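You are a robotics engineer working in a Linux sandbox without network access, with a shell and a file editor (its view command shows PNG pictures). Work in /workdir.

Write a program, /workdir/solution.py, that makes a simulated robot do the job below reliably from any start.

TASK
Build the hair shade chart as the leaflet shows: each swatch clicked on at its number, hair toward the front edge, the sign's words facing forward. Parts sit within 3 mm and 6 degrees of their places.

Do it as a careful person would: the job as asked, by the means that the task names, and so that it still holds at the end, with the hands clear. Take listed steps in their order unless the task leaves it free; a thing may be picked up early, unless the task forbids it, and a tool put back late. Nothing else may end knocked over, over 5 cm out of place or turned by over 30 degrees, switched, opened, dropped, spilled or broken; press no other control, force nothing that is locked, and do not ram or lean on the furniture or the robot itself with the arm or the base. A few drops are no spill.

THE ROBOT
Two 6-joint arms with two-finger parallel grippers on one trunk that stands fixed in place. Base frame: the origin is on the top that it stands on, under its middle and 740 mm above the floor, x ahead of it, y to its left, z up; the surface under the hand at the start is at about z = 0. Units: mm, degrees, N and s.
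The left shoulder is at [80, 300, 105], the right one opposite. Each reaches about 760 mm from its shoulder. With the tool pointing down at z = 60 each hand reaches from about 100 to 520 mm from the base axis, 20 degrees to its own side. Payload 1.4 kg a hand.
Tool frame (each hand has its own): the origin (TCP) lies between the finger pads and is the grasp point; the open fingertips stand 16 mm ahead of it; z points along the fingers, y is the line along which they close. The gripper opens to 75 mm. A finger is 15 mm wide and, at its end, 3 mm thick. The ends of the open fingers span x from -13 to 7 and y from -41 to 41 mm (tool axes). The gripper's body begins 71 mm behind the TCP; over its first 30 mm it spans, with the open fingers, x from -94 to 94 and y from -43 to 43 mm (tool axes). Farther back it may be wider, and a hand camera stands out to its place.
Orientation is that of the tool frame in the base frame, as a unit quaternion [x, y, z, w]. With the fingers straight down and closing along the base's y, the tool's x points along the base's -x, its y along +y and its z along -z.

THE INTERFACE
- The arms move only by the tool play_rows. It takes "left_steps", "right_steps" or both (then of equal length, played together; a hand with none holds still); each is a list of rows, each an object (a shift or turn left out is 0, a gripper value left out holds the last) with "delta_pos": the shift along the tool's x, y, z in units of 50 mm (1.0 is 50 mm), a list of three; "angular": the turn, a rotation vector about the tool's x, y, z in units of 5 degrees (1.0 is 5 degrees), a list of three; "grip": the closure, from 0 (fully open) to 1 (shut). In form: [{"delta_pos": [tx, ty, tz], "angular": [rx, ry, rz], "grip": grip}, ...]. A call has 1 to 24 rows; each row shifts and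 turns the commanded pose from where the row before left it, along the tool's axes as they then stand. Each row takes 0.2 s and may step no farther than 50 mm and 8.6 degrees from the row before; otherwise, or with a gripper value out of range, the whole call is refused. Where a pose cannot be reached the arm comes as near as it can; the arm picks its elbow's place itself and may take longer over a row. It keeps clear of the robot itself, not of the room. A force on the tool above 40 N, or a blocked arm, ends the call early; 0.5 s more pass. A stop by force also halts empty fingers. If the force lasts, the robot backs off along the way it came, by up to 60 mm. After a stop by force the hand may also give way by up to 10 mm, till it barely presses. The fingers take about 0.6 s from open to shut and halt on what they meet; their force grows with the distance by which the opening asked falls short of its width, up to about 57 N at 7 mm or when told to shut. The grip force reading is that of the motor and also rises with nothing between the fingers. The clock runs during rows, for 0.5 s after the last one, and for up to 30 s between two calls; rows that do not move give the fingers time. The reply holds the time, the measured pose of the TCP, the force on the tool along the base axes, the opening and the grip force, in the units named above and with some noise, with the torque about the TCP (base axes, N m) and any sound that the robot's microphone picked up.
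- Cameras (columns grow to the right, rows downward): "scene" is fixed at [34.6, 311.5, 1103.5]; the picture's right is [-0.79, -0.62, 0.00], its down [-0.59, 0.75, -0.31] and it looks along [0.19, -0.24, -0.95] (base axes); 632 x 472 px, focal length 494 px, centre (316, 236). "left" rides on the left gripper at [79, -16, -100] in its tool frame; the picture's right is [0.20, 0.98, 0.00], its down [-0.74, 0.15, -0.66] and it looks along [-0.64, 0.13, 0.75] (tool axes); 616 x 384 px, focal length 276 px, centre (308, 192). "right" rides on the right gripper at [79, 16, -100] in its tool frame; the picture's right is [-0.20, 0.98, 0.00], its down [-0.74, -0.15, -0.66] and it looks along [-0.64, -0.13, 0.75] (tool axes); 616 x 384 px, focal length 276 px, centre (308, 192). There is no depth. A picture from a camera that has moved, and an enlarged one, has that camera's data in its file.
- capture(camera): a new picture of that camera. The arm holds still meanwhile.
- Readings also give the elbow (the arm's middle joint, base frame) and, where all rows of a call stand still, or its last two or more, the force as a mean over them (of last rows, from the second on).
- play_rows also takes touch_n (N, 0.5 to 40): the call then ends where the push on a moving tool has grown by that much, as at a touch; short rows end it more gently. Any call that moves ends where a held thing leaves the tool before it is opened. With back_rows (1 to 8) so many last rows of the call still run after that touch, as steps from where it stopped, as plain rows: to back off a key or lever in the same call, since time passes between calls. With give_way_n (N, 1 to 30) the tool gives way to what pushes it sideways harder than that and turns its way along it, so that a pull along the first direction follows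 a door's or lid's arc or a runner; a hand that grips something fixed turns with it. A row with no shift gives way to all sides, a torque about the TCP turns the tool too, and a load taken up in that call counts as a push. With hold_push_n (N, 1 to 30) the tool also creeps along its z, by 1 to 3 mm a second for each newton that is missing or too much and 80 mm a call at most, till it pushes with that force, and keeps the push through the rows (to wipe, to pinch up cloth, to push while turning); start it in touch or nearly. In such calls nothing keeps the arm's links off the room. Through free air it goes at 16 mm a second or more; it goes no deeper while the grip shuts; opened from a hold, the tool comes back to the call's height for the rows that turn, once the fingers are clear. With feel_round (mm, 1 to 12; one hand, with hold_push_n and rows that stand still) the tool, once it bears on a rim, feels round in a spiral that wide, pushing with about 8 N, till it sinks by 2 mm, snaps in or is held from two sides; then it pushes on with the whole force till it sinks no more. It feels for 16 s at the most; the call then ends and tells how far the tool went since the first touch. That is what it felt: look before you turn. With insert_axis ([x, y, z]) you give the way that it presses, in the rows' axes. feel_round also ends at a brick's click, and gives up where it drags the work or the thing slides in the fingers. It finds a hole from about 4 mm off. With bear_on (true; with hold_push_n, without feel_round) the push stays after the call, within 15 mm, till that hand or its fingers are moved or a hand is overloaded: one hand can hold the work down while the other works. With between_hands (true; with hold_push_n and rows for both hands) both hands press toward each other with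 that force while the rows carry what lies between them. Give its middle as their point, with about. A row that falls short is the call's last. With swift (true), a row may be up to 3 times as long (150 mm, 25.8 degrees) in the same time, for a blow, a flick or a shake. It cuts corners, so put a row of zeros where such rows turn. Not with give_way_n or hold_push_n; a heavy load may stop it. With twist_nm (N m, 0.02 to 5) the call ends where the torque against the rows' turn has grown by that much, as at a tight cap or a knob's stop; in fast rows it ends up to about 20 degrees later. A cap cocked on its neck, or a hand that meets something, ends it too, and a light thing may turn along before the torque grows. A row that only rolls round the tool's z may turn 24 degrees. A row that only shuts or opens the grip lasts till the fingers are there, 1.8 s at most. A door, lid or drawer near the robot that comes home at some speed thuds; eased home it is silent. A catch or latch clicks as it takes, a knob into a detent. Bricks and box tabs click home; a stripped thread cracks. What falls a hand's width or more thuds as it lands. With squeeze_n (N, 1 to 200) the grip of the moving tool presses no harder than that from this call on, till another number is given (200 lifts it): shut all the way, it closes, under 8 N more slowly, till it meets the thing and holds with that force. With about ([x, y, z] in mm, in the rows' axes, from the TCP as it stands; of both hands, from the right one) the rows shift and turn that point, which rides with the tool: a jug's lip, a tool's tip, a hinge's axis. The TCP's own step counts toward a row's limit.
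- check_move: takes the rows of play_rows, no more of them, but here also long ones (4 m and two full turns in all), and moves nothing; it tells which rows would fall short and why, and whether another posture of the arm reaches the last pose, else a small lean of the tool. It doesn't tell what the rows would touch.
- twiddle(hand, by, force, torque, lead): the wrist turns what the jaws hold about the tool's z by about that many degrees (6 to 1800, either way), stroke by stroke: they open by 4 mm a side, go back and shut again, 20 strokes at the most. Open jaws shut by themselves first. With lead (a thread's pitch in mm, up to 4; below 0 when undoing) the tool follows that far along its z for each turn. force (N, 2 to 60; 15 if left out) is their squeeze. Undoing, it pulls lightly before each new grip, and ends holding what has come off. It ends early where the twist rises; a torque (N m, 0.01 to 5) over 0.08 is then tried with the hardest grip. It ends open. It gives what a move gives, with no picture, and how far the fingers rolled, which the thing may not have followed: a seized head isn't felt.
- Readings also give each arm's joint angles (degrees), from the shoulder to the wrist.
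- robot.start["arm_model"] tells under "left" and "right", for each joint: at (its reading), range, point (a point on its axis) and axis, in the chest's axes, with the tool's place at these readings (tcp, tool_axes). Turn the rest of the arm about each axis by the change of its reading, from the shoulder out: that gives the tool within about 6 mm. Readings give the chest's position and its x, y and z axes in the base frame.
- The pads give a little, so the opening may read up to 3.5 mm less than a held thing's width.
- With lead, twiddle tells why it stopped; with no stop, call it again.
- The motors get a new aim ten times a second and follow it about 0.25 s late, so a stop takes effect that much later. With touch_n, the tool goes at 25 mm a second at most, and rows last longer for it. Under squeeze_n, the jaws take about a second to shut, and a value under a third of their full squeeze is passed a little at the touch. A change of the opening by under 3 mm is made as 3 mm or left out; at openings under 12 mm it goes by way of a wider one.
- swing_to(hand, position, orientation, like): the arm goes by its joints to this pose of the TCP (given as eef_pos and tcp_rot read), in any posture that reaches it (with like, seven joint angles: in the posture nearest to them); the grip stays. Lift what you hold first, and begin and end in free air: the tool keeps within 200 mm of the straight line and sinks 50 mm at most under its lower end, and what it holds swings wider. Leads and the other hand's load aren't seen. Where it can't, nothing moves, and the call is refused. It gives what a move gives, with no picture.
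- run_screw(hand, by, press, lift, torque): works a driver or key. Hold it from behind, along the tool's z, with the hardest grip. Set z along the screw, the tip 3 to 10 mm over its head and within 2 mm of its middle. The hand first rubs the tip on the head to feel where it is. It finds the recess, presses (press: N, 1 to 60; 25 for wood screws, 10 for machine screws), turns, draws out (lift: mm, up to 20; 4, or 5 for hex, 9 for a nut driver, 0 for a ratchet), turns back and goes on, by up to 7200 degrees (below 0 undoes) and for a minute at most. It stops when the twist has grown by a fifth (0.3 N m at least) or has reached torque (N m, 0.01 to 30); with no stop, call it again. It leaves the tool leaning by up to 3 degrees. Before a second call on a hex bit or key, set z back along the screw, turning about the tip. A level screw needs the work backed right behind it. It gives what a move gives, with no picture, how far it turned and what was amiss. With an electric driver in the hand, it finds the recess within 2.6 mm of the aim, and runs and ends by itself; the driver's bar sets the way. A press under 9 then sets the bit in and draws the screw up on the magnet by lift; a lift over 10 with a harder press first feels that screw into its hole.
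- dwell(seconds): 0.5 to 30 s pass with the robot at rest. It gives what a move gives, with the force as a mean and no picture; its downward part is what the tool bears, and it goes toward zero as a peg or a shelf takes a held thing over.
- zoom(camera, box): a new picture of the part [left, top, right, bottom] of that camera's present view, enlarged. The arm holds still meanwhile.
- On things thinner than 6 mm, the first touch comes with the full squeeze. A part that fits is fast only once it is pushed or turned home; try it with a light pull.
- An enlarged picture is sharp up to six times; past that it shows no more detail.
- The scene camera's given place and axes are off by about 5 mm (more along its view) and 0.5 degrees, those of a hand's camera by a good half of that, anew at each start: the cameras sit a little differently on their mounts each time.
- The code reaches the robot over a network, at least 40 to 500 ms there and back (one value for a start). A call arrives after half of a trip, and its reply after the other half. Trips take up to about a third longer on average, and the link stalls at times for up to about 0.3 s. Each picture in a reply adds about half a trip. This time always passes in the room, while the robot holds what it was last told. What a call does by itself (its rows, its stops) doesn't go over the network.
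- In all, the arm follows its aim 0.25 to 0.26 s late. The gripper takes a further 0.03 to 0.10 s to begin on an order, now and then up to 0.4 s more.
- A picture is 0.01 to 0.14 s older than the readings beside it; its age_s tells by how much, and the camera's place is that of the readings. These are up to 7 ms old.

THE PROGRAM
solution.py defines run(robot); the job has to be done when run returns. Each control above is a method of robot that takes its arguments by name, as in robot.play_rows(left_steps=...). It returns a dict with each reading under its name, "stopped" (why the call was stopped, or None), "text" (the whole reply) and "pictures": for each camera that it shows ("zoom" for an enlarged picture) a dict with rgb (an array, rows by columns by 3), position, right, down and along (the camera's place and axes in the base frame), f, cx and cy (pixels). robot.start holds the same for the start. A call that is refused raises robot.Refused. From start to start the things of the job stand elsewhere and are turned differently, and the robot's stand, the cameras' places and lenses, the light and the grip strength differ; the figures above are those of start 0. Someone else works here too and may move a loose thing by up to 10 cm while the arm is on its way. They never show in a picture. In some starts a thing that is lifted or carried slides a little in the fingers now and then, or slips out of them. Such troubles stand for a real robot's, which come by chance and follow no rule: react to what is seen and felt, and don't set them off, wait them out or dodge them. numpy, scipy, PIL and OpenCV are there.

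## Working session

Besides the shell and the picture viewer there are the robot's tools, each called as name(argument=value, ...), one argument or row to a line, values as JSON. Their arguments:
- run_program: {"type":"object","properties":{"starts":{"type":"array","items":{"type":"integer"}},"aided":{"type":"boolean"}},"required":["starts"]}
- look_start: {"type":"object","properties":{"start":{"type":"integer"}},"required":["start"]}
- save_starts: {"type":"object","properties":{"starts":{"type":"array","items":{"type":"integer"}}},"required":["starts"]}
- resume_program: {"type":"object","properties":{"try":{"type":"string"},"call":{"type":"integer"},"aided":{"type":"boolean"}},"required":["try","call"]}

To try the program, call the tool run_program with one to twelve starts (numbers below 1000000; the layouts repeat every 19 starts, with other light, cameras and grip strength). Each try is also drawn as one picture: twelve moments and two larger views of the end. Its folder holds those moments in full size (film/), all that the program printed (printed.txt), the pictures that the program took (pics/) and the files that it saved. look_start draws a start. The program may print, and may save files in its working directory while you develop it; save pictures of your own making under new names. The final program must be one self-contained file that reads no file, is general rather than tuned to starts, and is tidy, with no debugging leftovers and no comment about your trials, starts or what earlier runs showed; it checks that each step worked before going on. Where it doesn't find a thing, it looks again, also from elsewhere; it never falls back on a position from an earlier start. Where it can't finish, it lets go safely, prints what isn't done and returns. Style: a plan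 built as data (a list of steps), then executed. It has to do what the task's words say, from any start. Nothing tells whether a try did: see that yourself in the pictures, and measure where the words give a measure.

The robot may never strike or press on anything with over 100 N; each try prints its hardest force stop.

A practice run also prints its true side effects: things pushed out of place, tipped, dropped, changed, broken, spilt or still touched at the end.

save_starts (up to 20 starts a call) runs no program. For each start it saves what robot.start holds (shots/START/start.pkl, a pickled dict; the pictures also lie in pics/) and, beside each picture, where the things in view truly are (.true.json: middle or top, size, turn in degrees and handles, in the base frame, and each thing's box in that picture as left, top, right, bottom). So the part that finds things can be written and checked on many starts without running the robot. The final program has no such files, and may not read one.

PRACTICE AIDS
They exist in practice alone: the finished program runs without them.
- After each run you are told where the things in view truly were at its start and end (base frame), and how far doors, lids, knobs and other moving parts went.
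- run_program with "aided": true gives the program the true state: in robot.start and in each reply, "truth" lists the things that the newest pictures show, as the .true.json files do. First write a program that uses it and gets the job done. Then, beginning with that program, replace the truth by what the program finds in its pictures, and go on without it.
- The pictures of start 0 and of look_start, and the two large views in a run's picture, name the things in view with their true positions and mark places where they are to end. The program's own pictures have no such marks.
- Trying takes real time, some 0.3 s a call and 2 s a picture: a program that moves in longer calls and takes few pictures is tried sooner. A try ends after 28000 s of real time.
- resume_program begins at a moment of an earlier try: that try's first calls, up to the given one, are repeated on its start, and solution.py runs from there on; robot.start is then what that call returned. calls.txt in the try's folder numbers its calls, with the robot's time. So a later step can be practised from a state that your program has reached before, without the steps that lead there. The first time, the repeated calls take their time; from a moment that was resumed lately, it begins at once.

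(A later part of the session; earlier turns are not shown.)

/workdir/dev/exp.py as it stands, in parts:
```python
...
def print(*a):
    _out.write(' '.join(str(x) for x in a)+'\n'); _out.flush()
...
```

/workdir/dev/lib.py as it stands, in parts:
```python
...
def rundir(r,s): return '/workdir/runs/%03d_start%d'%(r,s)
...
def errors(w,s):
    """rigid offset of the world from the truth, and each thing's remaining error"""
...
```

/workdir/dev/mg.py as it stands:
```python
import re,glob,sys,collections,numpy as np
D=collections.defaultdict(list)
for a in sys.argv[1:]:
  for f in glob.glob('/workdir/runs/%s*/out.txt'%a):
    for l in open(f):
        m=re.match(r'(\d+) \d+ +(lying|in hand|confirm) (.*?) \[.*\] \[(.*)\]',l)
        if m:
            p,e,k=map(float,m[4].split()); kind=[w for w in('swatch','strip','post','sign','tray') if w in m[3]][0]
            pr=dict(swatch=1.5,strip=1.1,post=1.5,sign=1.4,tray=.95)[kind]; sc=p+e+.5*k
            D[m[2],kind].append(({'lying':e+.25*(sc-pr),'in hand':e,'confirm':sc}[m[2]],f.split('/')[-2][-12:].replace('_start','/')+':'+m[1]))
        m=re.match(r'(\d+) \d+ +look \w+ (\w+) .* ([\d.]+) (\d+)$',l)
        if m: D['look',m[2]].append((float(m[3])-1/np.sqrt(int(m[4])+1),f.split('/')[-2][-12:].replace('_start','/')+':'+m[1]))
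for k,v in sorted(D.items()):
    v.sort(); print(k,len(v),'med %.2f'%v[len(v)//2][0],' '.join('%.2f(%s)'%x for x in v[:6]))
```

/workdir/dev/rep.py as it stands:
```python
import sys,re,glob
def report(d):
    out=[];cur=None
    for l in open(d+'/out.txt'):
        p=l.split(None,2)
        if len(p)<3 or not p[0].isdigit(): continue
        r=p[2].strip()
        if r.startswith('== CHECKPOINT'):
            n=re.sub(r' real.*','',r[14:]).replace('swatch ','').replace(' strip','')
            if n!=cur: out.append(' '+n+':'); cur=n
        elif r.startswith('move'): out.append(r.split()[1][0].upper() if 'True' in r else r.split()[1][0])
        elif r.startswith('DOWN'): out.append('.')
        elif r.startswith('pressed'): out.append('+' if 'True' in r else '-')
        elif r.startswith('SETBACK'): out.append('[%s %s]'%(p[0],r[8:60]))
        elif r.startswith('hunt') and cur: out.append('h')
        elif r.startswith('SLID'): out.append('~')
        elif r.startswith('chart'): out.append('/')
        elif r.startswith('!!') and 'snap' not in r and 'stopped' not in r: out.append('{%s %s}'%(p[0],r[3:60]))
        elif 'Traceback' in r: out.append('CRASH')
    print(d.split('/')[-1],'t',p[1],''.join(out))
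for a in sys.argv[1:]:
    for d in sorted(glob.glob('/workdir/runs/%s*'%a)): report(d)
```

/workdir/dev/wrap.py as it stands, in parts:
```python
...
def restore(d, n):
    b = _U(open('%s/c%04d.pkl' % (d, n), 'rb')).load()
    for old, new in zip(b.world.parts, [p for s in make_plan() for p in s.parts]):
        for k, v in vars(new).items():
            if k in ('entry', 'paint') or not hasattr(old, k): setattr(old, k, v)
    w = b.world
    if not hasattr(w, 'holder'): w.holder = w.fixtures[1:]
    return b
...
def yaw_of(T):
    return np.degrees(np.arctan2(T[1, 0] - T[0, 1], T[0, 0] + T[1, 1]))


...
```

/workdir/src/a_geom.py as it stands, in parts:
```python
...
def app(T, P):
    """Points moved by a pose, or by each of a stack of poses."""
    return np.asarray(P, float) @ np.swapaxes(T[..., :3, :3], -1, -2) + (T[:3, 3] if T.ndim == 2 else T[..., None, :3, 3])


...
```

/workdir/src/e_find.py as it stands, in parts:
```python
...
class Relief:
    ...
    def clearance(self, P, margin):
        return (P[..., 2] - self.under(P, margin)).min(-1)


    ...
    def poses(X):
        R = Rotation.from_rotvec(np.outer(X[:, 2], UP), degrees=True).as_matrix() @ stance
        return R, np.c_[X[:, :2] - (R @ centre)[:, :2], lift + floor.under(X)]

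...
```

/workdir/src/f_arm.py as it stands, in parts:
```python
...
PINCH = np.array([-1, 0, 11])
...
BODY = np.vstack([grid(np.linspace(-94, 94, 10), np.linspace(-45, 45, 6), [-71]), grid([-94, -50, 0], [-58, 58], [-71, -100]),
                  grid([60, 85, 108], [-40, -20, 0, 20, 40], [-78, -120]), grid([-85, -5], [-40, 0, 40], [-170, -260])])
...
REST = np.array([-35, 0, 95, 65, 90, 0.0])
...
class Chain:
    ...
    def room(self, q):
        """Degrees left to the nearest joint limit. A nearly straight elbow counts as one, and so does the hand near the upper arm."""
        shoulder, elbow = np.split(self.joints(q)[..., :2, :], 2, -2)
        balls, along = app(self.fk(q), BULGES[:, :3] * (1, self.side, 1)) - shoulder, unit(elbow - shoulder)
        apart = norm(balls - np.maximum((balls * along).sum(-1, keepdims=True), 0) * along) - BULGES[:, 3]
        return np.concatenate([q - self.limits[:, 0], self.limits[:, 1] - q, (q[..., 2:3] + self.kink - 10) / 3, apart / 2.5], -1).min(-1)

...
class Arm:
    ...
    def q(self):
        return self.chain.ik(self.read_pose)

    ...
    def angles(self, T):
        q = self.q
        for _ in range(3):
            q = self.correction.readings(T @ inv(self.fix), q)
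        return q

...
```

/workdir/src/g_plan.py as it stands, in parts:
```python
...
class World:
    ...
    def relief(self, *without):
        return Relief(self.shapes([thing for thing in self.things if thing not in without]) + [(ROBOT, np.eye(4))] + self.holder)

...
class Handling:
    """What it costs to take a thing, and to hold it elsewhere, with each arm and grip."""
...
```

run_program(
  starts=[644739,799723,238730,327367,354469,928536],
)

```text
start 644739: the program ran to its end; ended at 1114 s after 548 calls; force stops 0; side effects: none; picture: runs/037_start644739/film.png
truly, at the start (base frame, mm): chart base middle [336.0, 15.0, 15.0], turned -90.0 degrees; sign post middle [348.0, -393.0, 41.0], turned 92.0 degrees; sign post middle [305.0, -452.0, 35.0], turned -93.0 degrees; chart sign middle [470.0, -290.0, 37.0], turned -90.0 degrees; fashion shade strip middle [337.0, 359.0, 16.0], turned -89.0 degrees; natural shade strip middle [229.0, 357.0, 16.0], turned -89.0 degrees; warm shade strip middle [513.0, 404.0, 15.0], turned 71.0 degrees; hair swatch middle [299.0, -341.0, 14.0], turned -90.0 degrees; hair swatch middle [385.0, -288.0, 14.0], turned -90.0 degrees; hair swatch middle [213.0, -235.0, 14.0], turned -90.0 degrees; hair swatch middle [299.0, -182.0, 14.0], turned -90.0 degrees; hair swatch middle [413.0, -193.0, 14.0], turned 82.0 degrees; hair swatch middle [213.0, -341.0, 14.0], turned -90.0 degrees; hair swatch middle [299.0, -235.0, 14.0], turned -90.0 degrees; hair swatch middle [299.0, -288.0, 14.0], turned -90.0 degrees; hair swatch middle [195.0, -294.0, 14.0], turned -75.0 degrees
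truly, at the end (base frame, mm): chart base middle [336.0, 15.0, 15.0], turned -90.0 degrees; sign post middle [463.0, -87.0, 51.0], turned 90.0 degrees; sign post middle [464.0, 114.0, 51.0], turned -91.0 degrees; chart sign middle [464.0, 13.0, 63.0], turned -90.0 degrees; fashion shade strip middle [231.0, 16.0, 26.0], turned -90.0 degrees; natural shade strip middle [400.0, 14.0, 26.0], turned -90.0 degrees; warm shade strip middle [315.0, 15.0, 26.0], turned -90.0 degrees; hair swatch middle [393.0, 92.0, 29.0], turned -90.0 degrees; hair swatch middle [393.0, 40.0, 29.0], turned -90.0 degrees; hair swatch middle [392.0, -12.0, 29.0], turned -90.0 degrees; hair swatch middle [392.0, -64.0, 29.0], turned -91.0 degrees; hair swatch middle [309.0, 93.0, 29.0], turned -90.0 degrees; hair swatch middle [308.0, 42.0, 29.0], turned -92.0 degrees; hair swatch middle [308.0, -11.0, 29.0], turned -89.0 degrees; hair swatch middle [307.0, -63.0, 29.0], turned -91.0 degrees; hair swatch middle [225.0, 94.0, 29.0], turned -91.0 degrees
Setback: the hand is held up
The shade chart is built.

start 799723: the program ran to its end; ended at 1041 s after 511 calls; force stops 0; side effects: none; picture: runs/037_start799723/film.png
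truly, at the start (base frame, mm): chart base middle [332.0, 13.0, 15.0], turned -90.0 degrees; sign post middle [434.0, -397.0, 41.0], turned 2.0 degrees; sign post middle [450.0, -455.0, 35.0], turned 48.0 degrees; chart sign middle [470.0, -290.0, 37.0], turned -90.0 degrees; fashion shade strip middle [335.0, 330.0, 16.0], turned -90.0 degrees; natural shade strip middle [227.0, 330.0, 16.0], turned -90.0 degrees; warm shade strip middle [443.0, 330.0, 16.0], turned -90.0 degrees; hair swatch middle [306.0, -340.0, 14.0], turned 124.0 degrees; hair swatch middle [399.0, -292.0, 14.0], turned 130.0 degrees; hair swatch middle [213.0, -235.0, 14.0], turned -90.0 degrees; hair swatch middle [299.0, -182.0, 14.0], turned -90.0 degrees; hair swatch middle [385.0, -182.0, 14.0], turned -90.0 degrees; hair swatch middle [213.0, -341.0, 14.0], turned -90.0 degrees; hair swatch middle [299.0, -235.0, 14.0], turned -90.0 degrees; hair swatch middle [299.0, -288.0, 14.0], turned -90.0 degrees; hair swatch middle [213.0, -288.0, 14.0], turned -90.0 degrees
truly, at the end (base frame, mm): chart base middle [332.0, 13.0, 15.0], turned -90.0 degrees; sign post middle [460.0, -87.0, 51.0], turned 90.0 degrees; sign post middle [460.0, 113.0, 51.0], turned -90.0 degrees; chart sign middle [460.0, 12.0, 63.0], turned -90.0 degrees; fashion shade strip middle [228.0, 13.0, 26.0], turned -90.0 degrees; natural shade strip middle [395.0, 13.0, 26.0], turned -90.0 degrees; warm shade strip middle [312.0, 13.0, 26.0], turned -90.0 degrees; hair swatch middle [388.0, 91.0, 29.0], turned -90.0 degrees; hair swatch middle [388.0, 39.0, 29.0], turned -91.0 degrees; hair swatch middle [388.0, -13.0, 29.0], turned -91.0 degrees; hair swatch middle [388.0, -66.0, 29.0], turned -89.0 degrees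; hair swatch middle [304.0, 91.0, 29.0], turned -91.0 degrees; hair swatch middle [304.0, 39.0, 29.0], turned -92.0 degrees; hair swatch middle [304.0, -13.0, 29.0], turned -90.0 degrees; hair swatch middle [304.0, -65.0, 29.0], turned -91.0 degrees; hair swatch middle [221.0, 92.0, 29.0], turned -92.0 degrees
The shade chart is built.

start 238730: the program ran to its end; ended at 1263 s after 533 calls; force stops 0; side effects: none; picture: runs/037_start238730/film.png
truly, at the start (base frame, mm): chart base middle [350.0, 13.0, 15.0], turned -92.0 degrees; sign post middle [216.0, -460.0, 35.0], turned 93.0 degrees; chart sign middle [470.0, -290.0, 37.0], turned -90.0 degrees; fashion shade strip middle [341.0, 362.0, 16.0], turned -90.0 degrees; natural shade strip middle [233.0, 363.0, 16.0], turned -90.0 degrees; warm shade strip middle [449.0, 362.0, 16.0], turned -90.0 degrees; hair swatch middle [299.0, -341.0, 14.0], turned -90.0 degrees; hair swatch middle [385.0, -288.0, 14.0], turned -90.0 degrees; hair swatch middle [213.0, -235.0, 14.0], turned -90.0 degrees; hair swatch middle [299.0, -182.0, 14.0], turned -90.0 degrees; hair swatch middle [385.0, -182.0, 14.0], turned -90.0 degrees; hair swatch middle [213.0, -341.0, 14.0], turned -90.0 degrees; hair swatch middle [310.0, -228.0, 14.0], turned 86.0 degrees; hair swatch middle [299.0, -288.0, 14.0], turned -90.0 degrees; hair swatch middle [213.0, -288.0, 14.0], turned -90.0 degrees; hair swatch middle [394.0, -352.0, 14.0], turned -75.0 degrees
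truly, at the end (base frame, mm): chart base middle [350.0, 13.0, 15.0], turned -92.0 degrees; sign post middle [481.0, 109.0, 51.0], turned -92.0 degrees; sign post middle [476.0, -91.0, 51.0], turned 88.0 degrees; chart sign middle [479.0, 8.0, 63.0], turned -91.0 degrees; fashion shade strip middle [246.0, 15.0, 26.0], turned -92.0 degrees; natural shade strip middle [414.0, 11.0, 26.0], turned -92.0 degrees; warm shade strip middle [331.0, 13.0, 26.0], turned -92.0 degrees; hair swatch middle [409.0, 89.0, 29.0], turned -91.0 degrees; hair swatch middle [408.0, 37.0, 29.0], turned -92.0 degrees; hair swatch middle [406.0, -15.0, 29.0], turned -92.0 degrees; hair swatch middle [405.0, -67.0, 29.0], turned -93.0 degrees; hair swatch middle [326.0, 91.0, 29.0], turned -92.0 degrees; hair swatch middle [324.0, 39.0, 29.0], turned -92.0 degrees; hair swatch middle [323.0, -12.0, 29.0], turned -93.0 degrees; hair swatch middle [321.0, -64.0, 29.0], turned -93.0 degrees; hair swatch middle [241.0, 93.0, 29.0], turned -92.0 degrees
Setback: it is out of reach
The shade chart is built.

start 327367: the program ran to its end; ended at 1197 s after 561 calls; force stops 0; side effects: none; picture: runs/037_start327367/film.png
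truly, at the start (base frame, mm): chart base middle [345.0, 15.0, 15.0], turned -93.0 degrees; sign post middle [394.0, -459.0, 35.0], turned -25.0 degrees; chart sign middle [470.0, -290.0, 37.0], turned -90.0 degrees; fashion shade strip middle [335.0, 330.0, 16.0], turned -90.0 degrees; natural shade strip middle [227.0, 330.0, 16.0], turned -90.0 degrees; warm shade strip middle [518.0, 401.0, 14.0], turned 83.0 degrees; hair swatch middle [299.0, -341.0, 14.0], turned -90.0 degrees; hair swatch middle [385.0, -288.0, 14.0], turned -90.0 degrees; hair swatch middle [213.0, -235.0, 14.0], turned -90.0 degrees; hair swatch middle [299.0, -182.0, 14.0], turned -90.0 degrees; hair swatch middle [385.0, -182.0, 14.0], turned -90.0 degrees; hair swatch middle [213.0, -341.0, 14.0], turned -90.0 degrees; hair swatch middle [299.0, -235.0, 14.0], turned -90.0 degrees; hair swatch middle [299.0, -288.0, 14.0], turned -90.0 degrees; hair swatch middle [213.0, -288.0, 14.0], turned -90.0 degrees; hair swatch middle [373.0, -341.0, 14.0], turned -127.0 degrees
truly, at the end (base frame, mm): chart base middle [345.0, 15.0, 15.0], turned -93.0 degrees; sign post middle [468.0, -92.0, 51.0], turned 87.0 degrees; sign post middle [478.0, 108.0, 51.0], turned -93.0 degrees; chart sign middle [473.0, 8.0, 63.0], turned -93.0 degrees; fashion shade strip middle [241.0, 20.0, 26.0], turned -93.0 degrees; natural shade strip middle [409.0, 12.0, 26.0], turned -93.0 degrees; warm shade strip middle [326.0, 15.0, 26.0], turned -93.0 degrees; hair swatch middle [406.0, 90.0, 29.0], turned -93.0 degrees; hair swatch middle [404.0, 38.0, 29.0], turned -93.0 degrees; hair swatch middle [401.0, -14.0, 29.0], turned -93.0 degrees; hair swatch middle [398.0, -66.0, 29.0], turned -94.0 degrees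; hair swatch middle [323.0, 93.0, 29.0], turned -93.0 degrees; hair swatch middle [320.0, 42.0, 29.0], turned -94.0 degrees; hair swatch middle [317.0, -11.0, 29.0], turned -93.0 degrees; hair swatch middle [314.0, -62.0, 29.0], turned -93.0 degrees; hair swatch middle [238.0, 98.0, 29.0], turned -93.0 degrees
Setback: the chart is not where it was
The shade chart is built.

start 354469: the program ran to its end; ended at 1189 s after 508 calls; force stops 0; side effects: none; picture: runs/037_start354469/film.png
truly, at the start (base frame, mm): chart base middle [341.0, 60.0, 15.0], turned -91.0 degrees; sign post middle [439.0, -156.0, 41.0], turned 57.0 degrees; sign post middle [437.0, -364.0, 41.0], turned 176.0 degrees; chart sign middle [470.0, -240.0, 37.0], turned -90.0 degrees; fashion shade strip middle [339.0, 383.0, 16.0], turned -91.0 degrees; natural shade strip middle [231.0, 386.0, 16.0], turned -91.0 degrees; warm shade strip middle [447.0, 461.0, 16.0], turned 95.0 degrees; hair swatch middle [299.0, -291.0, 14.0], turned -90.0 degrees; hair swatch middle [385.0, -238.0, 14.0], turned -90.0 degrees; hair swatch middle [213.0, -185.0, 14.0], turned -90.0 degrees; hair swatch middle [299.0, -132.0, 14.0], turned -90.0 degrees; hair swatch middle [385.0, -132.0, 14.0], turned -90.0 degrees; hair swatch middle [213.0, -291.0, 14.0], turned -90.0 degrees; hair swatch middle [299.0, -185.0, 14.0], turned -90.0 degrees; hair swatch middle [299.0, -238.0, 14.0], turned -90.0 degrees; hair swatch middle [213.0, -238.0, 14.0], turned -90.0 degrees
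truly, at the end (base frame, mm): chart base middle [341.0, 60.0, 15.0], turned -91.0 degrees; sign post middle [468.0, -42.0, 51.0], turned 89.0 degrees; sign post middle [470.0, 158.0, 51.0], turned -91.0 degrees; chart sign middle [469.0, 57.0, 63.0], turned -91.0 degrees; fashion shade strip middle [237.0, 61.0, 26.0], turned -91.0 degrees; natural shade strip middle [406.0, 59.0, 26.0], turned -91.0 degrees; warm shade strip middle [321.0, 60.0, 26.0], turned -91.0 degrees; hair swatch middle [400.0, 137.0, 29.0], turned -89.0 degrees; hair swatch middle [399.0, 85.0, 29.0], turned -91.0 degrees; hair swatch middle [398.0, 33.0, 29.0], turned -91.0 degrees; hair swatch middle [398.0, -19.0, 29.0], turned -92.0 degrees; hair swatch middle [315.0, 138.0, 29.0], turned -90.0 degrees; hair swatch middle [315.0, 87.0, 29.0], turned -91.0 degrees; hair swatch middle [314.0, 35.0, 29.0], turned -92.0 degrees; hair swatch middle [313.0, -17.0, 29.0], turned -92.0 degrees; hair swatch middle [231.0, 139.0, 29.0], turned -91.0 degrees
The shade chart is built.

start 928536: the program ran to its end; ended at 1188 s after 589 calls; force stops 0; side effects: none; picture: runs/037_start928536/film.png
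truly, at the start (base frame, mm): chart base middle [343.0, 55.0, 15.0], turned -88.0 degrees; sign post middle [445.0, -198.0, 41.0], turned -20.0 degrees; sign post middle [297.0, -335.0, 41.0], turned -43.0 degrees; chart sign middle [475.0, -243.0, 37.0], turned -89.0 degrees; fashion shade strip middle [337.0, 391.0, 16.0], turned -89.0 degrees; natural shade strip middle [229.0, 389.0, 16.0], turned -89.0 degrees; warm shade strip middle [486.0, 462.0, 17.0], turned -78.0 degrees; hair swatch middle [305.0, -298.0, 14.0], turned -89.0 degrees; hair swatch middle [390.0, -243.0, 14.0], turned -89.0 degrees; hair swatch middle [217.0, -194.0, 14.0], turned -89.0 degrees; hair swatch middle [301.0, -139.0, 14.0], turned -89.0 degrees; hair swatch middle [387.0, -137.0, 14.0], turned -89.0 degrees; hair swatch middle [219.0, -300.0, 14.0], turned -89.0 degrees; hair swatch middle [303.0, -192.0, 14.0], turned -89.0 degrees; hair swatch middle [304.0, -245.0, 14.0], turned -89.0 degrees; hair swatch middle [218.0, -247.0, 14.0], turned -89.0 degrees
truly, at the end (base frame, mm): chart base middle [343.0, 55.0, 15.0], turned -89.0 degrees; sign post middle [474.0, -42.0, 51.0], turned 91.0 degrees; sign post middle [468.0, 158.0, 51.0], turned -88.0 degrees; chart sign middle [471.0, 59.0, 63.0], turned -88.0 degrees; fashion shade strip middle [239.0, 53.0, 26.0], turned -89.0 degrees; natural shade strip middle [407.0, 57.0, 26.0], turned -89.0 degrees; warm shade strip middle [323.0, 55.0, 26.0], turned -89.0 degrees; hair swatch middle [398.0, 134.0, 29.0], turned -89.0 degrees; hair swatch middle [399.0, 83.0, 29.0], turned -90.0 degrees; hair swatch middle [400.0, 31.0, 29.0], turned -89.0 degrees; hair swatch middle [401.0, -22.0, 29.0], turned -89.0 degrees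; hair swatch middle [314.0, 133.0, 29.0], turned -89.0 degrees; hair swatch middle [315.0, 81.0, 29.0], turned -89.0 degrees; hair swatch middle [317.0, 29.0, 29.0], turned -88.0 degrees; hair swatch middle [318.0, -23.0, 29.0], turned -89.0 degrees; hair swatch middle [230.0, 131.0, 29.0], turned -89.0 degrees
Setback: stopped in row 5 (left hand): the held thing left the tool; the commanded pose is now the measured one
The shade chart is built.
```

```bash
cd /workdir && python dev/rep.py 037 && python dev/mg.py 037; for s in 644739 238730 327367 928536; do echo == $s; grep -B9 -A3 SETBACK runs/037_start$s/out.txt | cut -c1-190; done
```

```text
037_start238730 t 1262  natural:L. warm:L. fashion:L./ 1.0:R.+ 4.0:R.+ 7.0:R.[159 it is out of reach]/L+ 10.0:R.+/ 5.6:R..+ 6.4:rR.+ 8.3:rR.+ 9.5:R.+/ V2:rR.+ B1:R. T3:R.+ S1:R.+/ left post:rL. right post:rrrR./ sign:R../ end:
037_start327367 t 1197  natural:L. warm:L. fashion:L./ 1.0:R.+ 4.0:R.. 7.0:rR.+ 10.0:R.+/ 5.6:R..+ 6.4:R..+ 8.3:R..+ 9.5:R.+/ V2:rR......+ B1:R.+ T3:R.+ S1:R.+/ left post:rL. right post:R./ sign:R[484 the chart is not where it was]/hr../ end:
037_start354469 t 1189  natural:L. warm:L. fashion:L./ 1.0:rL.+ 4.0:R.+ 7.0:R.+ 10.0:R.+/ 5.6:rR.+ 6.4:rR.+ 8.3:R.+ 9.5:R.+/ V2:rR.+ B1:R.+ T3:L.+ S1:R.+/ left post:rL. right post:R./ sign:R../ end:
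037_start644739 t 1114  natural:L. warm:L. fashion:L./ 1.0:R.+ 4.0:R. 7.0:R.+ 10.0:R[171 the hand is held up]/R.+/ 5.6:rR..+ 6.4:rR..+ 8.3:R.+ 9.5:R.+/ V2:rR.+ B1:R..+ T3:R.+ S1:R.+/ left post:rL. right post:R./ sign:R../ end:
037_start799723 t 1041  natural:L. warm:L. fashion:L./ 1.0:rR.+ 4.0:rR.+ 7.0:rR. 10.0:R.+/ 5.6:R.+ 6.4:rR..+ 8.3:R. 9.5:R.+/ V2:rhR.+ B1:rR.+ T3:R.+ S1:R.+/ left post:rL. right post:R./ sign:R../ end:
037_start928536 t 1188  natural:L. warm:L. fashion:L./ 1.0:rL.+ 4.0:R..~......+ 7.0:R.+ 10.0:R.+/ 5.6:R.+ 6.4:rrR.+ 8.3:R.+ 9.5:R.+/ V2:rR...+ B1:R.+ T3:L.+ S1:R.+/ left post:rL[480 stopped in row 5 (left hand): the held thing left th]/hL. right post:R./ sign:R../ end:
('confirm', 'post') 79 med 1.82 1.00(/928536:587) 1.00(/354469:467) 1.06(/928536:547) 1.10(/354469:506) 1.16(/928536:587) 1.23(/799723:471)
('confirm', 'sign') 40 med 2.19 0.44(/327367:507) 1.70(/928536:244) 1.72(/928536:100) 1.73(/928536:355) 1.73(/928536:499) 1.75(/928536:459)
('confirm', 'strip') 120 med 1.21 1.00(/238730:212) 1.00(/238730:319) 1.01(/238730:407) 1.01(/238730:492) 1.01(/327367:507) 1.01(/928536:547)
('confirm', 'swatch') 479 med 1.99 1.76(/799723:100) 1.78(/238730:531) 1.79(/799723:215) 1.81(/799723:100) 1.81(/799723:314) 1.82(/799723:100)
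('confirm', 'tray') 80 med 1.54 1.37(/799723:100) 1.37(/799723:215) 1.37(/799723:314) 1.38(/799723:409) 1.38(/799723:471) 1.41(/799723:509)
('in hand', 'post') 34 med 0.77 0.60(/354469:446) 0.61(/327367:437) 0.61(/644739:468) 0.62(/354469:429) 0.65(/354469:431) 0.65(/928536:509)
('in hand', 'sign') 13 med 0.72 0.54(/928536:559) 0.66(/799723:483) 0.69(/354469:479) 0.70(/238730:504) 0.70(/644739:519) 0.71(/644739:517)
('in hand', 'strip') 36 med 0.81 0.74(/238730:49) 0.76(/238730:79) 0.76(/799723:49) 0.77(/238730:51) 0.77(/238730:81) 0.77(/327367:49)
('in hand', 'swatch') 187 med 0.82 0.61(/928536:156) 0.62(/928536:141) 0.66(/928536:139) 0.66(/928536:148) 0.68(/327367:318) 0.70(/354469:332)
('look', 'False') 237 med 0.71 0.55(/327367:44) 0.55(/799723:319) 0.56(/799723:476) 0.57(/354469:472) 0.57(/928536:552) 0.58(/644739:55)
('look', 'True') 350 med 0.69 -1.00(/327367:484) 0.27(/327367:484) 0.55(/327367:49) 0.56(/928536:56) 0.56(/327367:51) 0.56(/644739:62)
('lying', 'post') 36 med 0.96 0.78(/928536:519) 0.83(/354469:211) 0.86(/238730:453) 0.87(/327367:443) 0.87(/928536:515) 0.87(/644739:479)
('lying', 'sign') 15 med 0.80 0.54(/327367:522) 0.65(/799723:476) 0.72(/327367:524) 0.72(/327367:479) 0.73(/354469:472) 0.75(/928536:552)
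('lying', 'strip') 36 med 0.89 0.75(/327367:75) 0.78(/327367:44) 0.78(/238730:44) 0.80(/327367:60) 0.81(/799723:44) 0.82(/928536:58)
('lying', 'swatch') 167 med 0.95 -0.30(/799723:319) -0.30(/799723:319) 0.78(/928536:429) 0.82(/928536:196) 0.83(/928536:262) 0.83(/354469:135)
== 644739
163 343 == CHECKPOINT swatch 10.0 real 588 cpu 72 rss 561
163 343  move right 0.19 True  [406.78 -55.25 20.2 ] 0 0 grip [ 0.13 0. -0.99] [-4. 0. 9.5]
165 345   look right False [-0.19 0.17 0.34 0.05 -0.26 0. ] sigma [1.55 1.56 1.36 0.37 0.37 0.36] 0.72 1479
165 345   lying swatch 10.0 [ 0.09 0.13 0.19 0.15 -0.66 -0.86] [0.72 0.9 0.57]
166 349    settle [ 0.24 0.02 0.41 -0.01 0.01 -0.07] [-0.02 -0.02 -0.09 0.1 0.01 0.05] [-0.02 -0.16 0.02 0.05 -0.03 0.08]
167 351   width 18.8
170 355   look right True [ 0.35 0.4 0.89 0.02 -0.36 -0.37] sigma [1.67 1.67 1.41 0.38 0.38 0.38] 0.76 626
170 355   in hand swatch 10.0 [ 0.67 -0.04 -0.12 -0.02 0.75 0.02] [0.16 0.79 0.4 ]
171 358    settle [ 6.11 -3.3 -6.3 0.07 0.93 -0.03] [ 0.05 1.14 -0.64 -1.34 0.46 0.01] [-0.03 -0.17 -0.01 0.08 -0.03 0.1 ]
171 358 SETBACK the hand is held up
177 366   look right False [-0.2 -0.2 0.23 0.08 0.01 0.08] sigma [1.18 1.18 1.15 0.31 0.32 0.3 ] 0.69 1450
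195 383   chart [-0.12 -0.01 0. -0. 0. 0.02] 0.66 2445 [-0.12 -0.01 0. -0. 0. 0.02] 0.66
195 383   confirm natural strip [-0.46 -0.37 0. -0. 0. 0.15] [0.36 0.71 0. ]
== 238730
153 375    settle [ 0.78 -0.09 2.43 0.26 0.25 0.09] [-0.06 -0.18 -0.27 0.1 -0.06 -0.15] [ 0.13 0.25 -0.2 -0.03 0.01 0.09]
153 375   aim [[-0.89 -0.17 -2.44]]
154 378    settle [-0.99 0.31 -1.54 -0.1 -0.32 -0.03] [ 0. 0.01 0.4 -0.1 -0.11 0.03] [ 0.11 0.18 -0.31 0.01 -0.01 0.04]
154 378   aim [[1.12 0.32 1.55]]
155 380    settle [ 0.31 -0.44 0.23 0.13 0.26 -0.03] [ 0.06 -0.37 0.59 -0.5 0.05 0.08] [ 0.11 0.19 -0.1 -0.03 -0.05 0.05]
156 384   DOWN [[-0. 0.57 0.5 ]] [1.9 1.8 3.7]
159 387   look right True [-5.48 -1.2 -1.11 -0.15 0.11 0.08] sigma [1.38 1.39 1.28 0.34 0.36 0.34] 0.77 748
159 387   lying swatch 7.0 [ 0.18 -0.06 0.45 -0.8 -4.1 -0.65] [0.63 0.86 0.5 ]
159 387   RESULT swatch 7.0 [ 0.79 -0.16 0.47 -0.69 -4.12 -0.65]
159 387 SETBACK it is out of reach
174 403   chart [ 0.1 -0.01 0. -0. -0. -0. ] 0.69 2252 [ 0.1 -0.01 0. -0. -0. 0. ] 0.69
174 403   confirm natural strip [ 0.2 -0.36 0. -0. 0. 0.09] [0.31 0.71 0. ]
174 403   confirm warm strip [-0.29 0.06 0. -0. 0. 0.04] [0.79 0.86 0. ]
== 327367
474 976   confirm sign [ 0.01 -0.02 -0. 0. -0. -0.02] [0.7 0.82 1.34]
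476 990 == CHECKPOINT sign real 1624 cpu 132 rss 587
476 990  move right 3.39 True  [474.62 9.83 32. ] -3 0 grip [ 0. 0.71 -0.71] [ 0. 60. 52.]
479 996   look right False [-1.65 0.12 1.75 -0.1 0.24 -0.06] sigma [2.04 1.9 1.81 0.46 0.46 0.48] 0.66 2614
479 996   lying sign [ 0.92 1.45 -0.67 0.62 -1.34 0.24] [0.34 0.79 0. ]
480 1000    settle [ 0.69 0.55 0.68 -0.11 0.08 -0.13] [-0.03 0.02 -0.22 0.09 -0.09 0.19] [0. 0. 0. 0. 0. 0.]
481 1001   width 2.7
484 1008   look right True [0. 0. 0. 0. 0. 0.] sigma [2.21 2.2 2.06 0.46 0.46 0.48] 0.0 0
484 1008   look right True [-8.88 1.09 -0.99 0.09 -0.81 0.03] sigma [5.51 5.5 5.14 1.16 1.15 1.21] 0.55 12
484 1008 SETBACK the chart is not where it was
489 1015   look right False [ 0.3 0.06 -0.91 0.18 0.05 0.19] sigma [1.31 1.3 1.32 0.33 0.33 0.33] 0.62 2660
507 1035   chart [ 0. 0. 0. -0. -0. -0.] 0.69 3148 [ 0. 0. 0. -0. -0. -0.] 0.69
507 1035   confirm natural strip [-0.02 0.52 0. -0. 0. 0.01] [0.27 0.74 0. ]
== 928536
469 961   slid? left post [-0.03 -0.07 0.57 -0.01 -0.25 0.17] [0.5 0.92 0. ]
472 966 == CHECKPOINT left post real 1674 cpu 139 rss 572
472 966  move left 0.06 True  [465.42 168.94 16. ] 1 0 grip [ 0. -0.38 -0.92] [ 0. 0. 54.]
476 975   look left False [-0.92 0.27 0.34 -0.09 0.01 -0.21] sigma [1.68 1.74 1.5 0.38 0.38 0.38] 0.73 1856
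476 975   lying left post [-0.13 -0.01 0.08 0.11 -0.06 0.97] [0.9 0.89 0.35]
477 979    settle [ 2.02 -0. 1.66 0.05 0.22 0.03] [-0.04 0.09 -0.63 0.4 0.17 -0.04] [0. 0. 0. 0. 0. 0.]
478 981    settle [-0.45 -0.05 -0.66 -0.01 0. 0.05] [ 0. -0.06 0.27 -0.22 -0.01 0.05] [-0.01 0.03 -0.4 0.21 0.06 -0.01]
479 982   width 17.5
480 984    !! {'stopped': 'stopped in row 5 (left hand): the held thing left the tool; the commanded pose is now the measured one'}
480 984 SETBACK stopped in row 5 (left hand): the held thing left the tool; the commanded pose is now the measured one
499 1001   chart [ 0. -0. 0. -0. 0. -0.] 0.71 3295 [ 0. -0. 0. -0. 0. -0.] 0.71
499 1001   confirm natural strip [-0.52 -0.25 0. -0. 0. -0.25] [0.29 0.73 0. ]
499 1001   confirm warm strip [ 0.36 0.1 0. -0. 0. 0.01] [0.43 0.8 0. ]
```

```bash
cd /workdir && cat dev/m.py; ls runs/037_start327367/s04[78]* runs/037_start644739/s01[67]*; python dev/m.py 2 runs/037_start327367/my/0484_right.png runs/037_start327367/s0479_lying.jpg runs/037_start644739/s0165_lying.jpg runs/037_start644739/s0170_held.jpg runs/037_start327367/my/0489_right.png runs/037_start644739/my/0177_right.png; grep -h "move.*" <(for d in runs/03[4-7]*; do grep -A1 "CHECKPOINT sign" $d/out.txt | grep move | head -1; done) | cut -c1-150
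```

```text
import sys,cv2,numpy as np
fs=sys.argv[2:]; cols=int(sys.argv[1])
ims=[cv2.imread(f) for f in fs]
for f,i in zip(fs,ims): cv2.putText(i,f.split('/')[-1][:-4],(3,14),0,.5,(0,0,255),1)
h=max(i.shape[0] for i in ims); w=max(i.shape[1] for i in ims)
M=np.zeros((h*((len(ims)+cols-1)//cols),w*cols,3),np.uint8)
for k,i in enumerate(ims): M[k//cols*h:k//cols*h+i.shape[0],k%cols*w:k%cols*w+i.shape[1]]=i
cv2.imwrite('/workdir/v/a.jpg',M,[1,92])
runs/037_start327367/s0474_survey.jpg
runs/037_start327367/s0479_lying.jpg
runs/037_start644739/s0161_lying.jpg
runs/037_start644739/s0165_lying.jpg
runs/037_start644739/s0170_held.jpg
493 1262  move right 1.69 True  [461.79 45.67 32. ] 2 0 grip [ 0. 0.26 -0.97] [ 0. -60. 52.]
448 938  move right 1.08 True  [461.09 58.68 32. ] 2 0 grip [ 0. 0.61 -0.79] [ 0. -45. 52.]
549 1172  move right 1.32 True  [473.07 65.03 32. ] 1 0 grip [ 0. 0.61 -0.79] [ 0. -45. 52.]
511 1161  move right 1.4 True  [465.06 62.29 32. ] -1 0 grip [ 0. 0.61 -0.79] [ 0. -45. 52.]
560 1494  move right 1.8 True  [495.71 52.69 32. ] 2 0 grip [ 0. 0.61 -0.79] [ 0. -45. 52.]
499 1058  move right 0.83 True  [458.85 57.74 32. ] -4 0 grip [ 0. 0.56 -0.83] [ 0. -45. 52.]
475 962  move right 1.33 True  [468.37 62. 32. ] 1 0 grip [ 0. 0.66 -0.75] [ 0. -45. 52.]
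536 1274  move right 1.62 True  [460.87 36.63 32. ] 1 0 grip [ 0. 0.44 -0.9 ] [ 0. -45. 52.]
475 1004  move right 1.34 True  [482.88 54.92 32. ] 0 0 grip [ 0. 0.66 -0.75] [ 0. -45. 52.]
532 1086  move right 0.89 True  [453.34 70.01 32. ] -3 0 grip [ 0. 0.56 -0.83] [ 0. -45. 52.]
488 1049  move right 2.62 True  [466.01 79.33 32. ] -4 0 grip [ 0. 0.66 -0.75] [ 0. -30. 52.]
496 1022  move right 1.34 True  [456.53 59.11 32. ] -3 0 grip [ 0. 0.61 -0.79] [ 0. -45. 52.]
513 1188  move right 1.78 True  [469.75 82.92 32. ] -2 0 grip [ 0. 0.71 -0.71] [ 0. -45. 52.]
544 1196  move right 0.28 True  [415.12 93.55 32. ] -2 0 grip [ 0. 0.5 -0.87] [ 0. -45. 52.]
470 1047  move right 1.68 True  [463.09 90.35 32. ] 0 0 grip [ 0. 0.66 -0.75] [ 0. -45. 52.]
458 910  move right 1.94 True  [469.13 62.97 32. ] 2 0 grip [ 0. 0.38 -0.92] [ 0. -60. 52.]
476 1091  move right 0.66 True  [455.02 75.28 32. ] 1 0 grip [ 0. 0.56 -0.83] [ 0. -45. 52.]
477 1046  move right 2.03 True  [459.59 116.65 32. ] 3 0 grip [ 0. 0.79 -0.61] [ 0. -45. 52.]
494 1165  move right 0.6 True  [476.03 11.28 32. ] -1 0 grip [ 0. 0.5 -0.87] [ 0. -45. 52.]
476 990  move right 3.39 True  [474.62 9.83 32. ] -3 0 grip [ 0. 0.71 -0.71] [ 0. 60. 52.]
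469 1094  move right 1.35 True  [462.49 59.55 32. ] -1 0 grip [ 0. 0.61 -0.79] [ 0. -45. 52.]
509 1028  move right 0.94 True  [457.24 22.88 32. ] 0 0 grip [ 0. 0.44 -0.9 ] [ 0. -45. 52.]
473 957  move right 0.56 True  [455.04 7.81 32. ] 0 0 grip [ 0. 0.44 -0.9 ] [ 0. -45. 52.]
549 1104  move right 1.95 True  [467.93 68.96 32. ] 1 0 grip [ 0. 0.61 -0.79] [ 0. -45. 52.]
```

View /workdir/v/a.jpg

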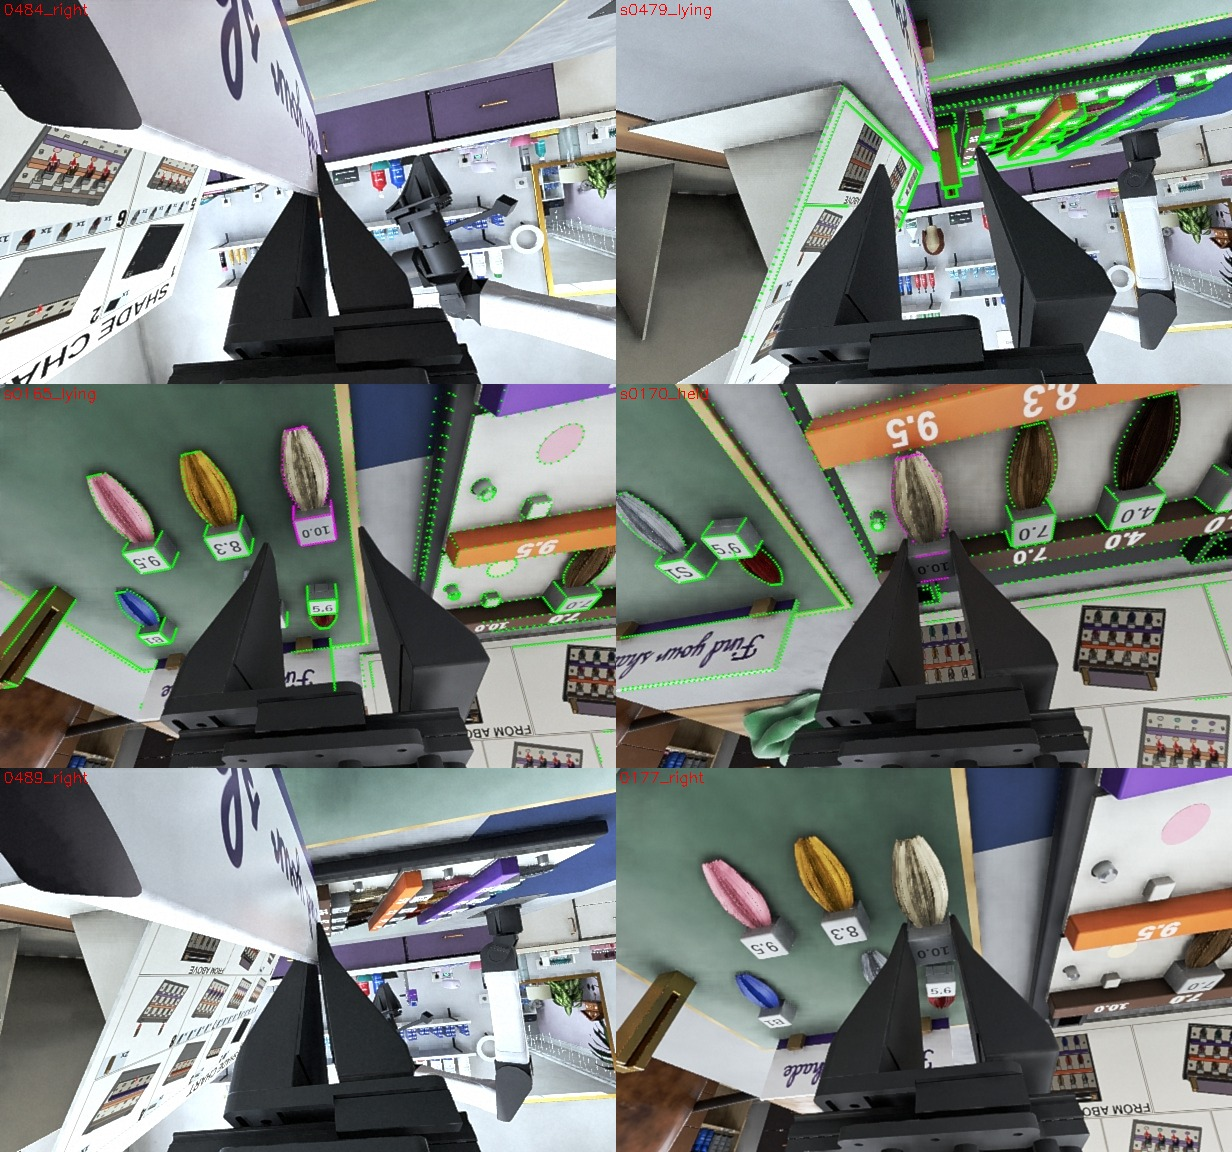

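```bash
cd /workdir && cat > /tmp/a.py <<'EOF'
exec(open('/workdir/dev/lib.py').read())
b=restore(rundir(37,327367),476); w=b.world; s=w.parts[-1]
print(s.T[:3,3],w.leaflet.T[:3,3],yaw_of(w.leaflet.T),w.base.T[:3,3])
for a in b.arms: print(a.chain.limits.T, a.correction.errors(REST)[1], a.correction.x[:6])
H=Handling(w,b.arms,s); G=H.skewed[0]; n=len(G.poses)
tot=H.taking+H.seating
for k in np.argsort(tot)[:12]: print(k//n,tot[k].round(2),H.taking[k].round(2),H.seating[k].round(2),G.poses[k%n][:3,2],G.poses[k%n][:3,0],app(G.poses[k%n],PINCH))
print('taking')
for k in np.argsort(H.taking)[:8]: print(k//n,H.taking[k].round(2),H.seating[k].round(2),G.poses[k%n][:3,2],G.poses[k%n][:3,0],app(G.poses[k%n],PINCH))
print('seating')
for k in np.argsort(H.seating)[:8]: print(k//n,H.taking[k].round(2),H.seating[k].round(2),G.poses[k%n][:3,2],G.poses[k%n][:3,0],app(G.poses[k%n],PINCH))
a=b.arms[1]
for k in range(n):
    P=G.poses[k]
    if abs(app(P,PINCH)[1]+45)<1 and P[2,2]<-.7 and P[1,2]>.2 and G.widths[k]<10 and P[2,0]>0:
        for T in s.T,H.seat:
            t=T@P; q=a.angles(t); print(P[:3,2],q.round(),a.chain.room(q).round(1),H.relief.clearance(app(t,BODY),1).round(1),end=' | ')
        print(H.taking[n+k].round(2),H.seating[n+k].round(2))
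EOF
python /tmp/a.py
```

```text
[ 471.85 -288.74    5.9 ] [537.26  34.23   5.57] -0.8783761013902444 [346.99  16.36   0.  ]
[[-148.    -88.      2.    -88.      2.   -118.  ]
 [ 173.    118.    175.     86.87  178.    118.  ]] [-0.13  0.08  0.47  2.9   0.91 -0.41] [14.58  0.03 -0.39 -0.11 -0.44 -0.18]
[[-148.  -88.    2.  -88.    2. -118.]
 [ 173.  118.  175.   88.  178.  118.]] [-0.49 -0.02  0.44 -2.19 -1.83  1.43] [-5.63 -0.86 -0.05 -0.24 -0.55 -0.19]
1 3.39 1.0 2.39 [ 0.    0.71 -0.71] [ 0.   -0.71 -0.71] [ 0. 60. 52.]
1 inf inf inf [-0.5   0.87  0.  ] [0.87 0.5  0.  ] [ 5.5 50.  31. ]
1 inf inf inf [-0.44  0.9   0.  ] [0.9  0.44 0.  ] [ 5.5 50.  31. ]
1 inf inf inf [-0.38  0.92  0.  ] [0.92 0.38 0.  ] [ 5.5 50.  31. ]
1 inf inf inf [-0.32  0.95  0.  ] [0.95 0.32 0.  ] [ 5.5 50.  31. ]
1 inf inf inf [-0.26  0.97  0.  ] [0.97 0.26 0.  ] [ 5.5 50.  31. ]
1 inf inf inf [-0.2   0.98  0.  ] [0.98 0.2  0.  ] [ 5.5 50.  31. ]
1 inf inf inf [-0.13  0.99  0.  ] [0.99 0.13 0.  ] [ 5.5 50.  31. ]
1 inf inf inf [-0.07  1.    0.  ] [1.   0.07 0.  ] [ 5.5 50.  31. ]
1 inf inf inf [-0.87  0.5   0.  ] [0.5  0.87 0.  ] [ 5.5 50.  31. ]
1 inf inf inf [-0.83  0.56  0.  ] [0.56 0.83 0.  ] [ 5.5 50.  31. ]
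1 inf inf inf [-0.79  0.61  0.  ] [0.61 0.79 0.  ] [ 5.5 50.  31. ]
taking
1 0.1 inf [ 0.   -0.26 -0.97] [ 0.    0.97 -0.26] [  0. -45.  52.]
1 0.1 inf [ 0.   -0.2  -0.98] [ 0.    0.98 -0.2 ] [  0. -45.  52.]
1 0.1 inf [ 0.    0.07 -1.  ] [0.   1.   0.07] [ 0. 45. 52.]
1 0.1 inf [ 0.    0.38 -0.92] [ 0.   -0.92 -0.38] [ 0. 45. 52.]
1 0.1 inf [ 0.    0.32 -0.95] [ 0.   -0.95 -0.32] [ 0. 45. 52.]
1 0.11 inf [ 0.    0.13 -0.99] [0.   0.99 0.13] [ 0. 45. 52.]
1 0.11 inf [ 0.   -0.32 -0.95] [ 0.    0.95 -0.32] [  0. -45.  52.]
1 0.12 inf [ 0.    0.44 -0.9 ] [ 0.   -0.9  -0.44] [ 0. 45. 52.]
seating
1 inf 0.39 [ 0.    0.56 -0.83] [ 0.   -0.83 -0.56] [  0. -45.  52.]
1 inf 0.41 [ 0.    0.61 -0.79] [ 0.   -0.79 -0.61] [  0. -45.  52.]
0 inf 0.48 [ 0.   -0.5  -0.87] [ 0.   -0.87  0.5 ] [ 0. 45. 52.]
1 inf 0.51 [ 0.    0.56 -0.83] [ 0.   -0.83 -0.56] [  0. -60.  52.]
1 inf 0.56 [ 0.    0.66 -0.75] [ 0.   -0.75 -0.66] [  0. -45.  52.]
0 inf 0.64 [ 0.   -0.44 -0.9 ] [ 0.   -0.9   0.44] [ 0. 45. 52.]
1 inf 0.65 [ 0.    0.61 -0.79] [ 0.   -0.79 -0.61] [  0. -60.  52.]
1 inf 0.66 [ 0.    0.61 -0.79] [ 0.   -0.79 -0.61] [  0. -30.  52.]
[ 0.    0.26 -0.97] [-15.  40.  67.  79.  77.  72.] 9.0 112.4 | [ 0.    0.26 -0.97] [ 24.  40.  61.  74.  78. 115.] 2.6 69.5 | 0.62 inf
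[ 0.    0.32 -0.95] [-17.  42.  66.  80.  73.  70.] 7.9 105.7 | [ 0.    0.32 -0.95] [ 22.  39.  66.  70.  74. 115.] 3.4 66.0 | inf inf
[ 0.    0.38 -0.92] [-18.  43.  65.  81.  70.  69.] 6.6 98.1 | [ 0.    0.38 -0.92] [ 21.  37.  70.  66.  71. 114.] 4.0 62.3 | inf 0.77
[ 0.    0.44 -0.9 ] [-19.  45.  64.  83.  67.  67.] 5.1 90.3 | [ 0.    0.44 -0.9 ] [ 20.  36.  73.  62.  67. 113.] 4.5 58.2 | inf 0.8
[ 0.    0.5  -0.87] [-20.  47.  63.  85.  63.  65.] 3.5 82.4 | [ 0.    0.5  -0.87] [ 19.  35.  77.  58.  63. 113.] 4.9 64.4 | inf 0.84
[ 0.    0.56 -0.83] [-21.  49.  61.  86.  60.  63.] 1.6 74.4 | [ 0.    0.56 -0.83] [ 18.  34.  80.  54.  60. 113.] 5.1 61.0 | inf 4.41
[ 0.    0.61 -0.79] [-22.  51.  59.  88.  57.  61.] -0.5 66.3 | [ 0.    0.61 -0.79] [ 17.  34.  83.  51.  56. 113.] 5.2 57.4 | inf inf
[ 0.    0.66 -0.75] [-23.  53.  58.  91.  54.  59.] -2.8 58.2 | [ 0.    0.66 -0.75] [ 16.  34.  86.  47.  52. 113.] 5.1 53.5 | inf inf
[ 0.    0.71 -0.71] [-24.  56.  56.  93.  51.  56.] -5.5 50.1 | [ 0.    0.71 -0.71] [ 15.  34.  89.  43.  49. 113.] 4.8 49.4 | inf inf
```

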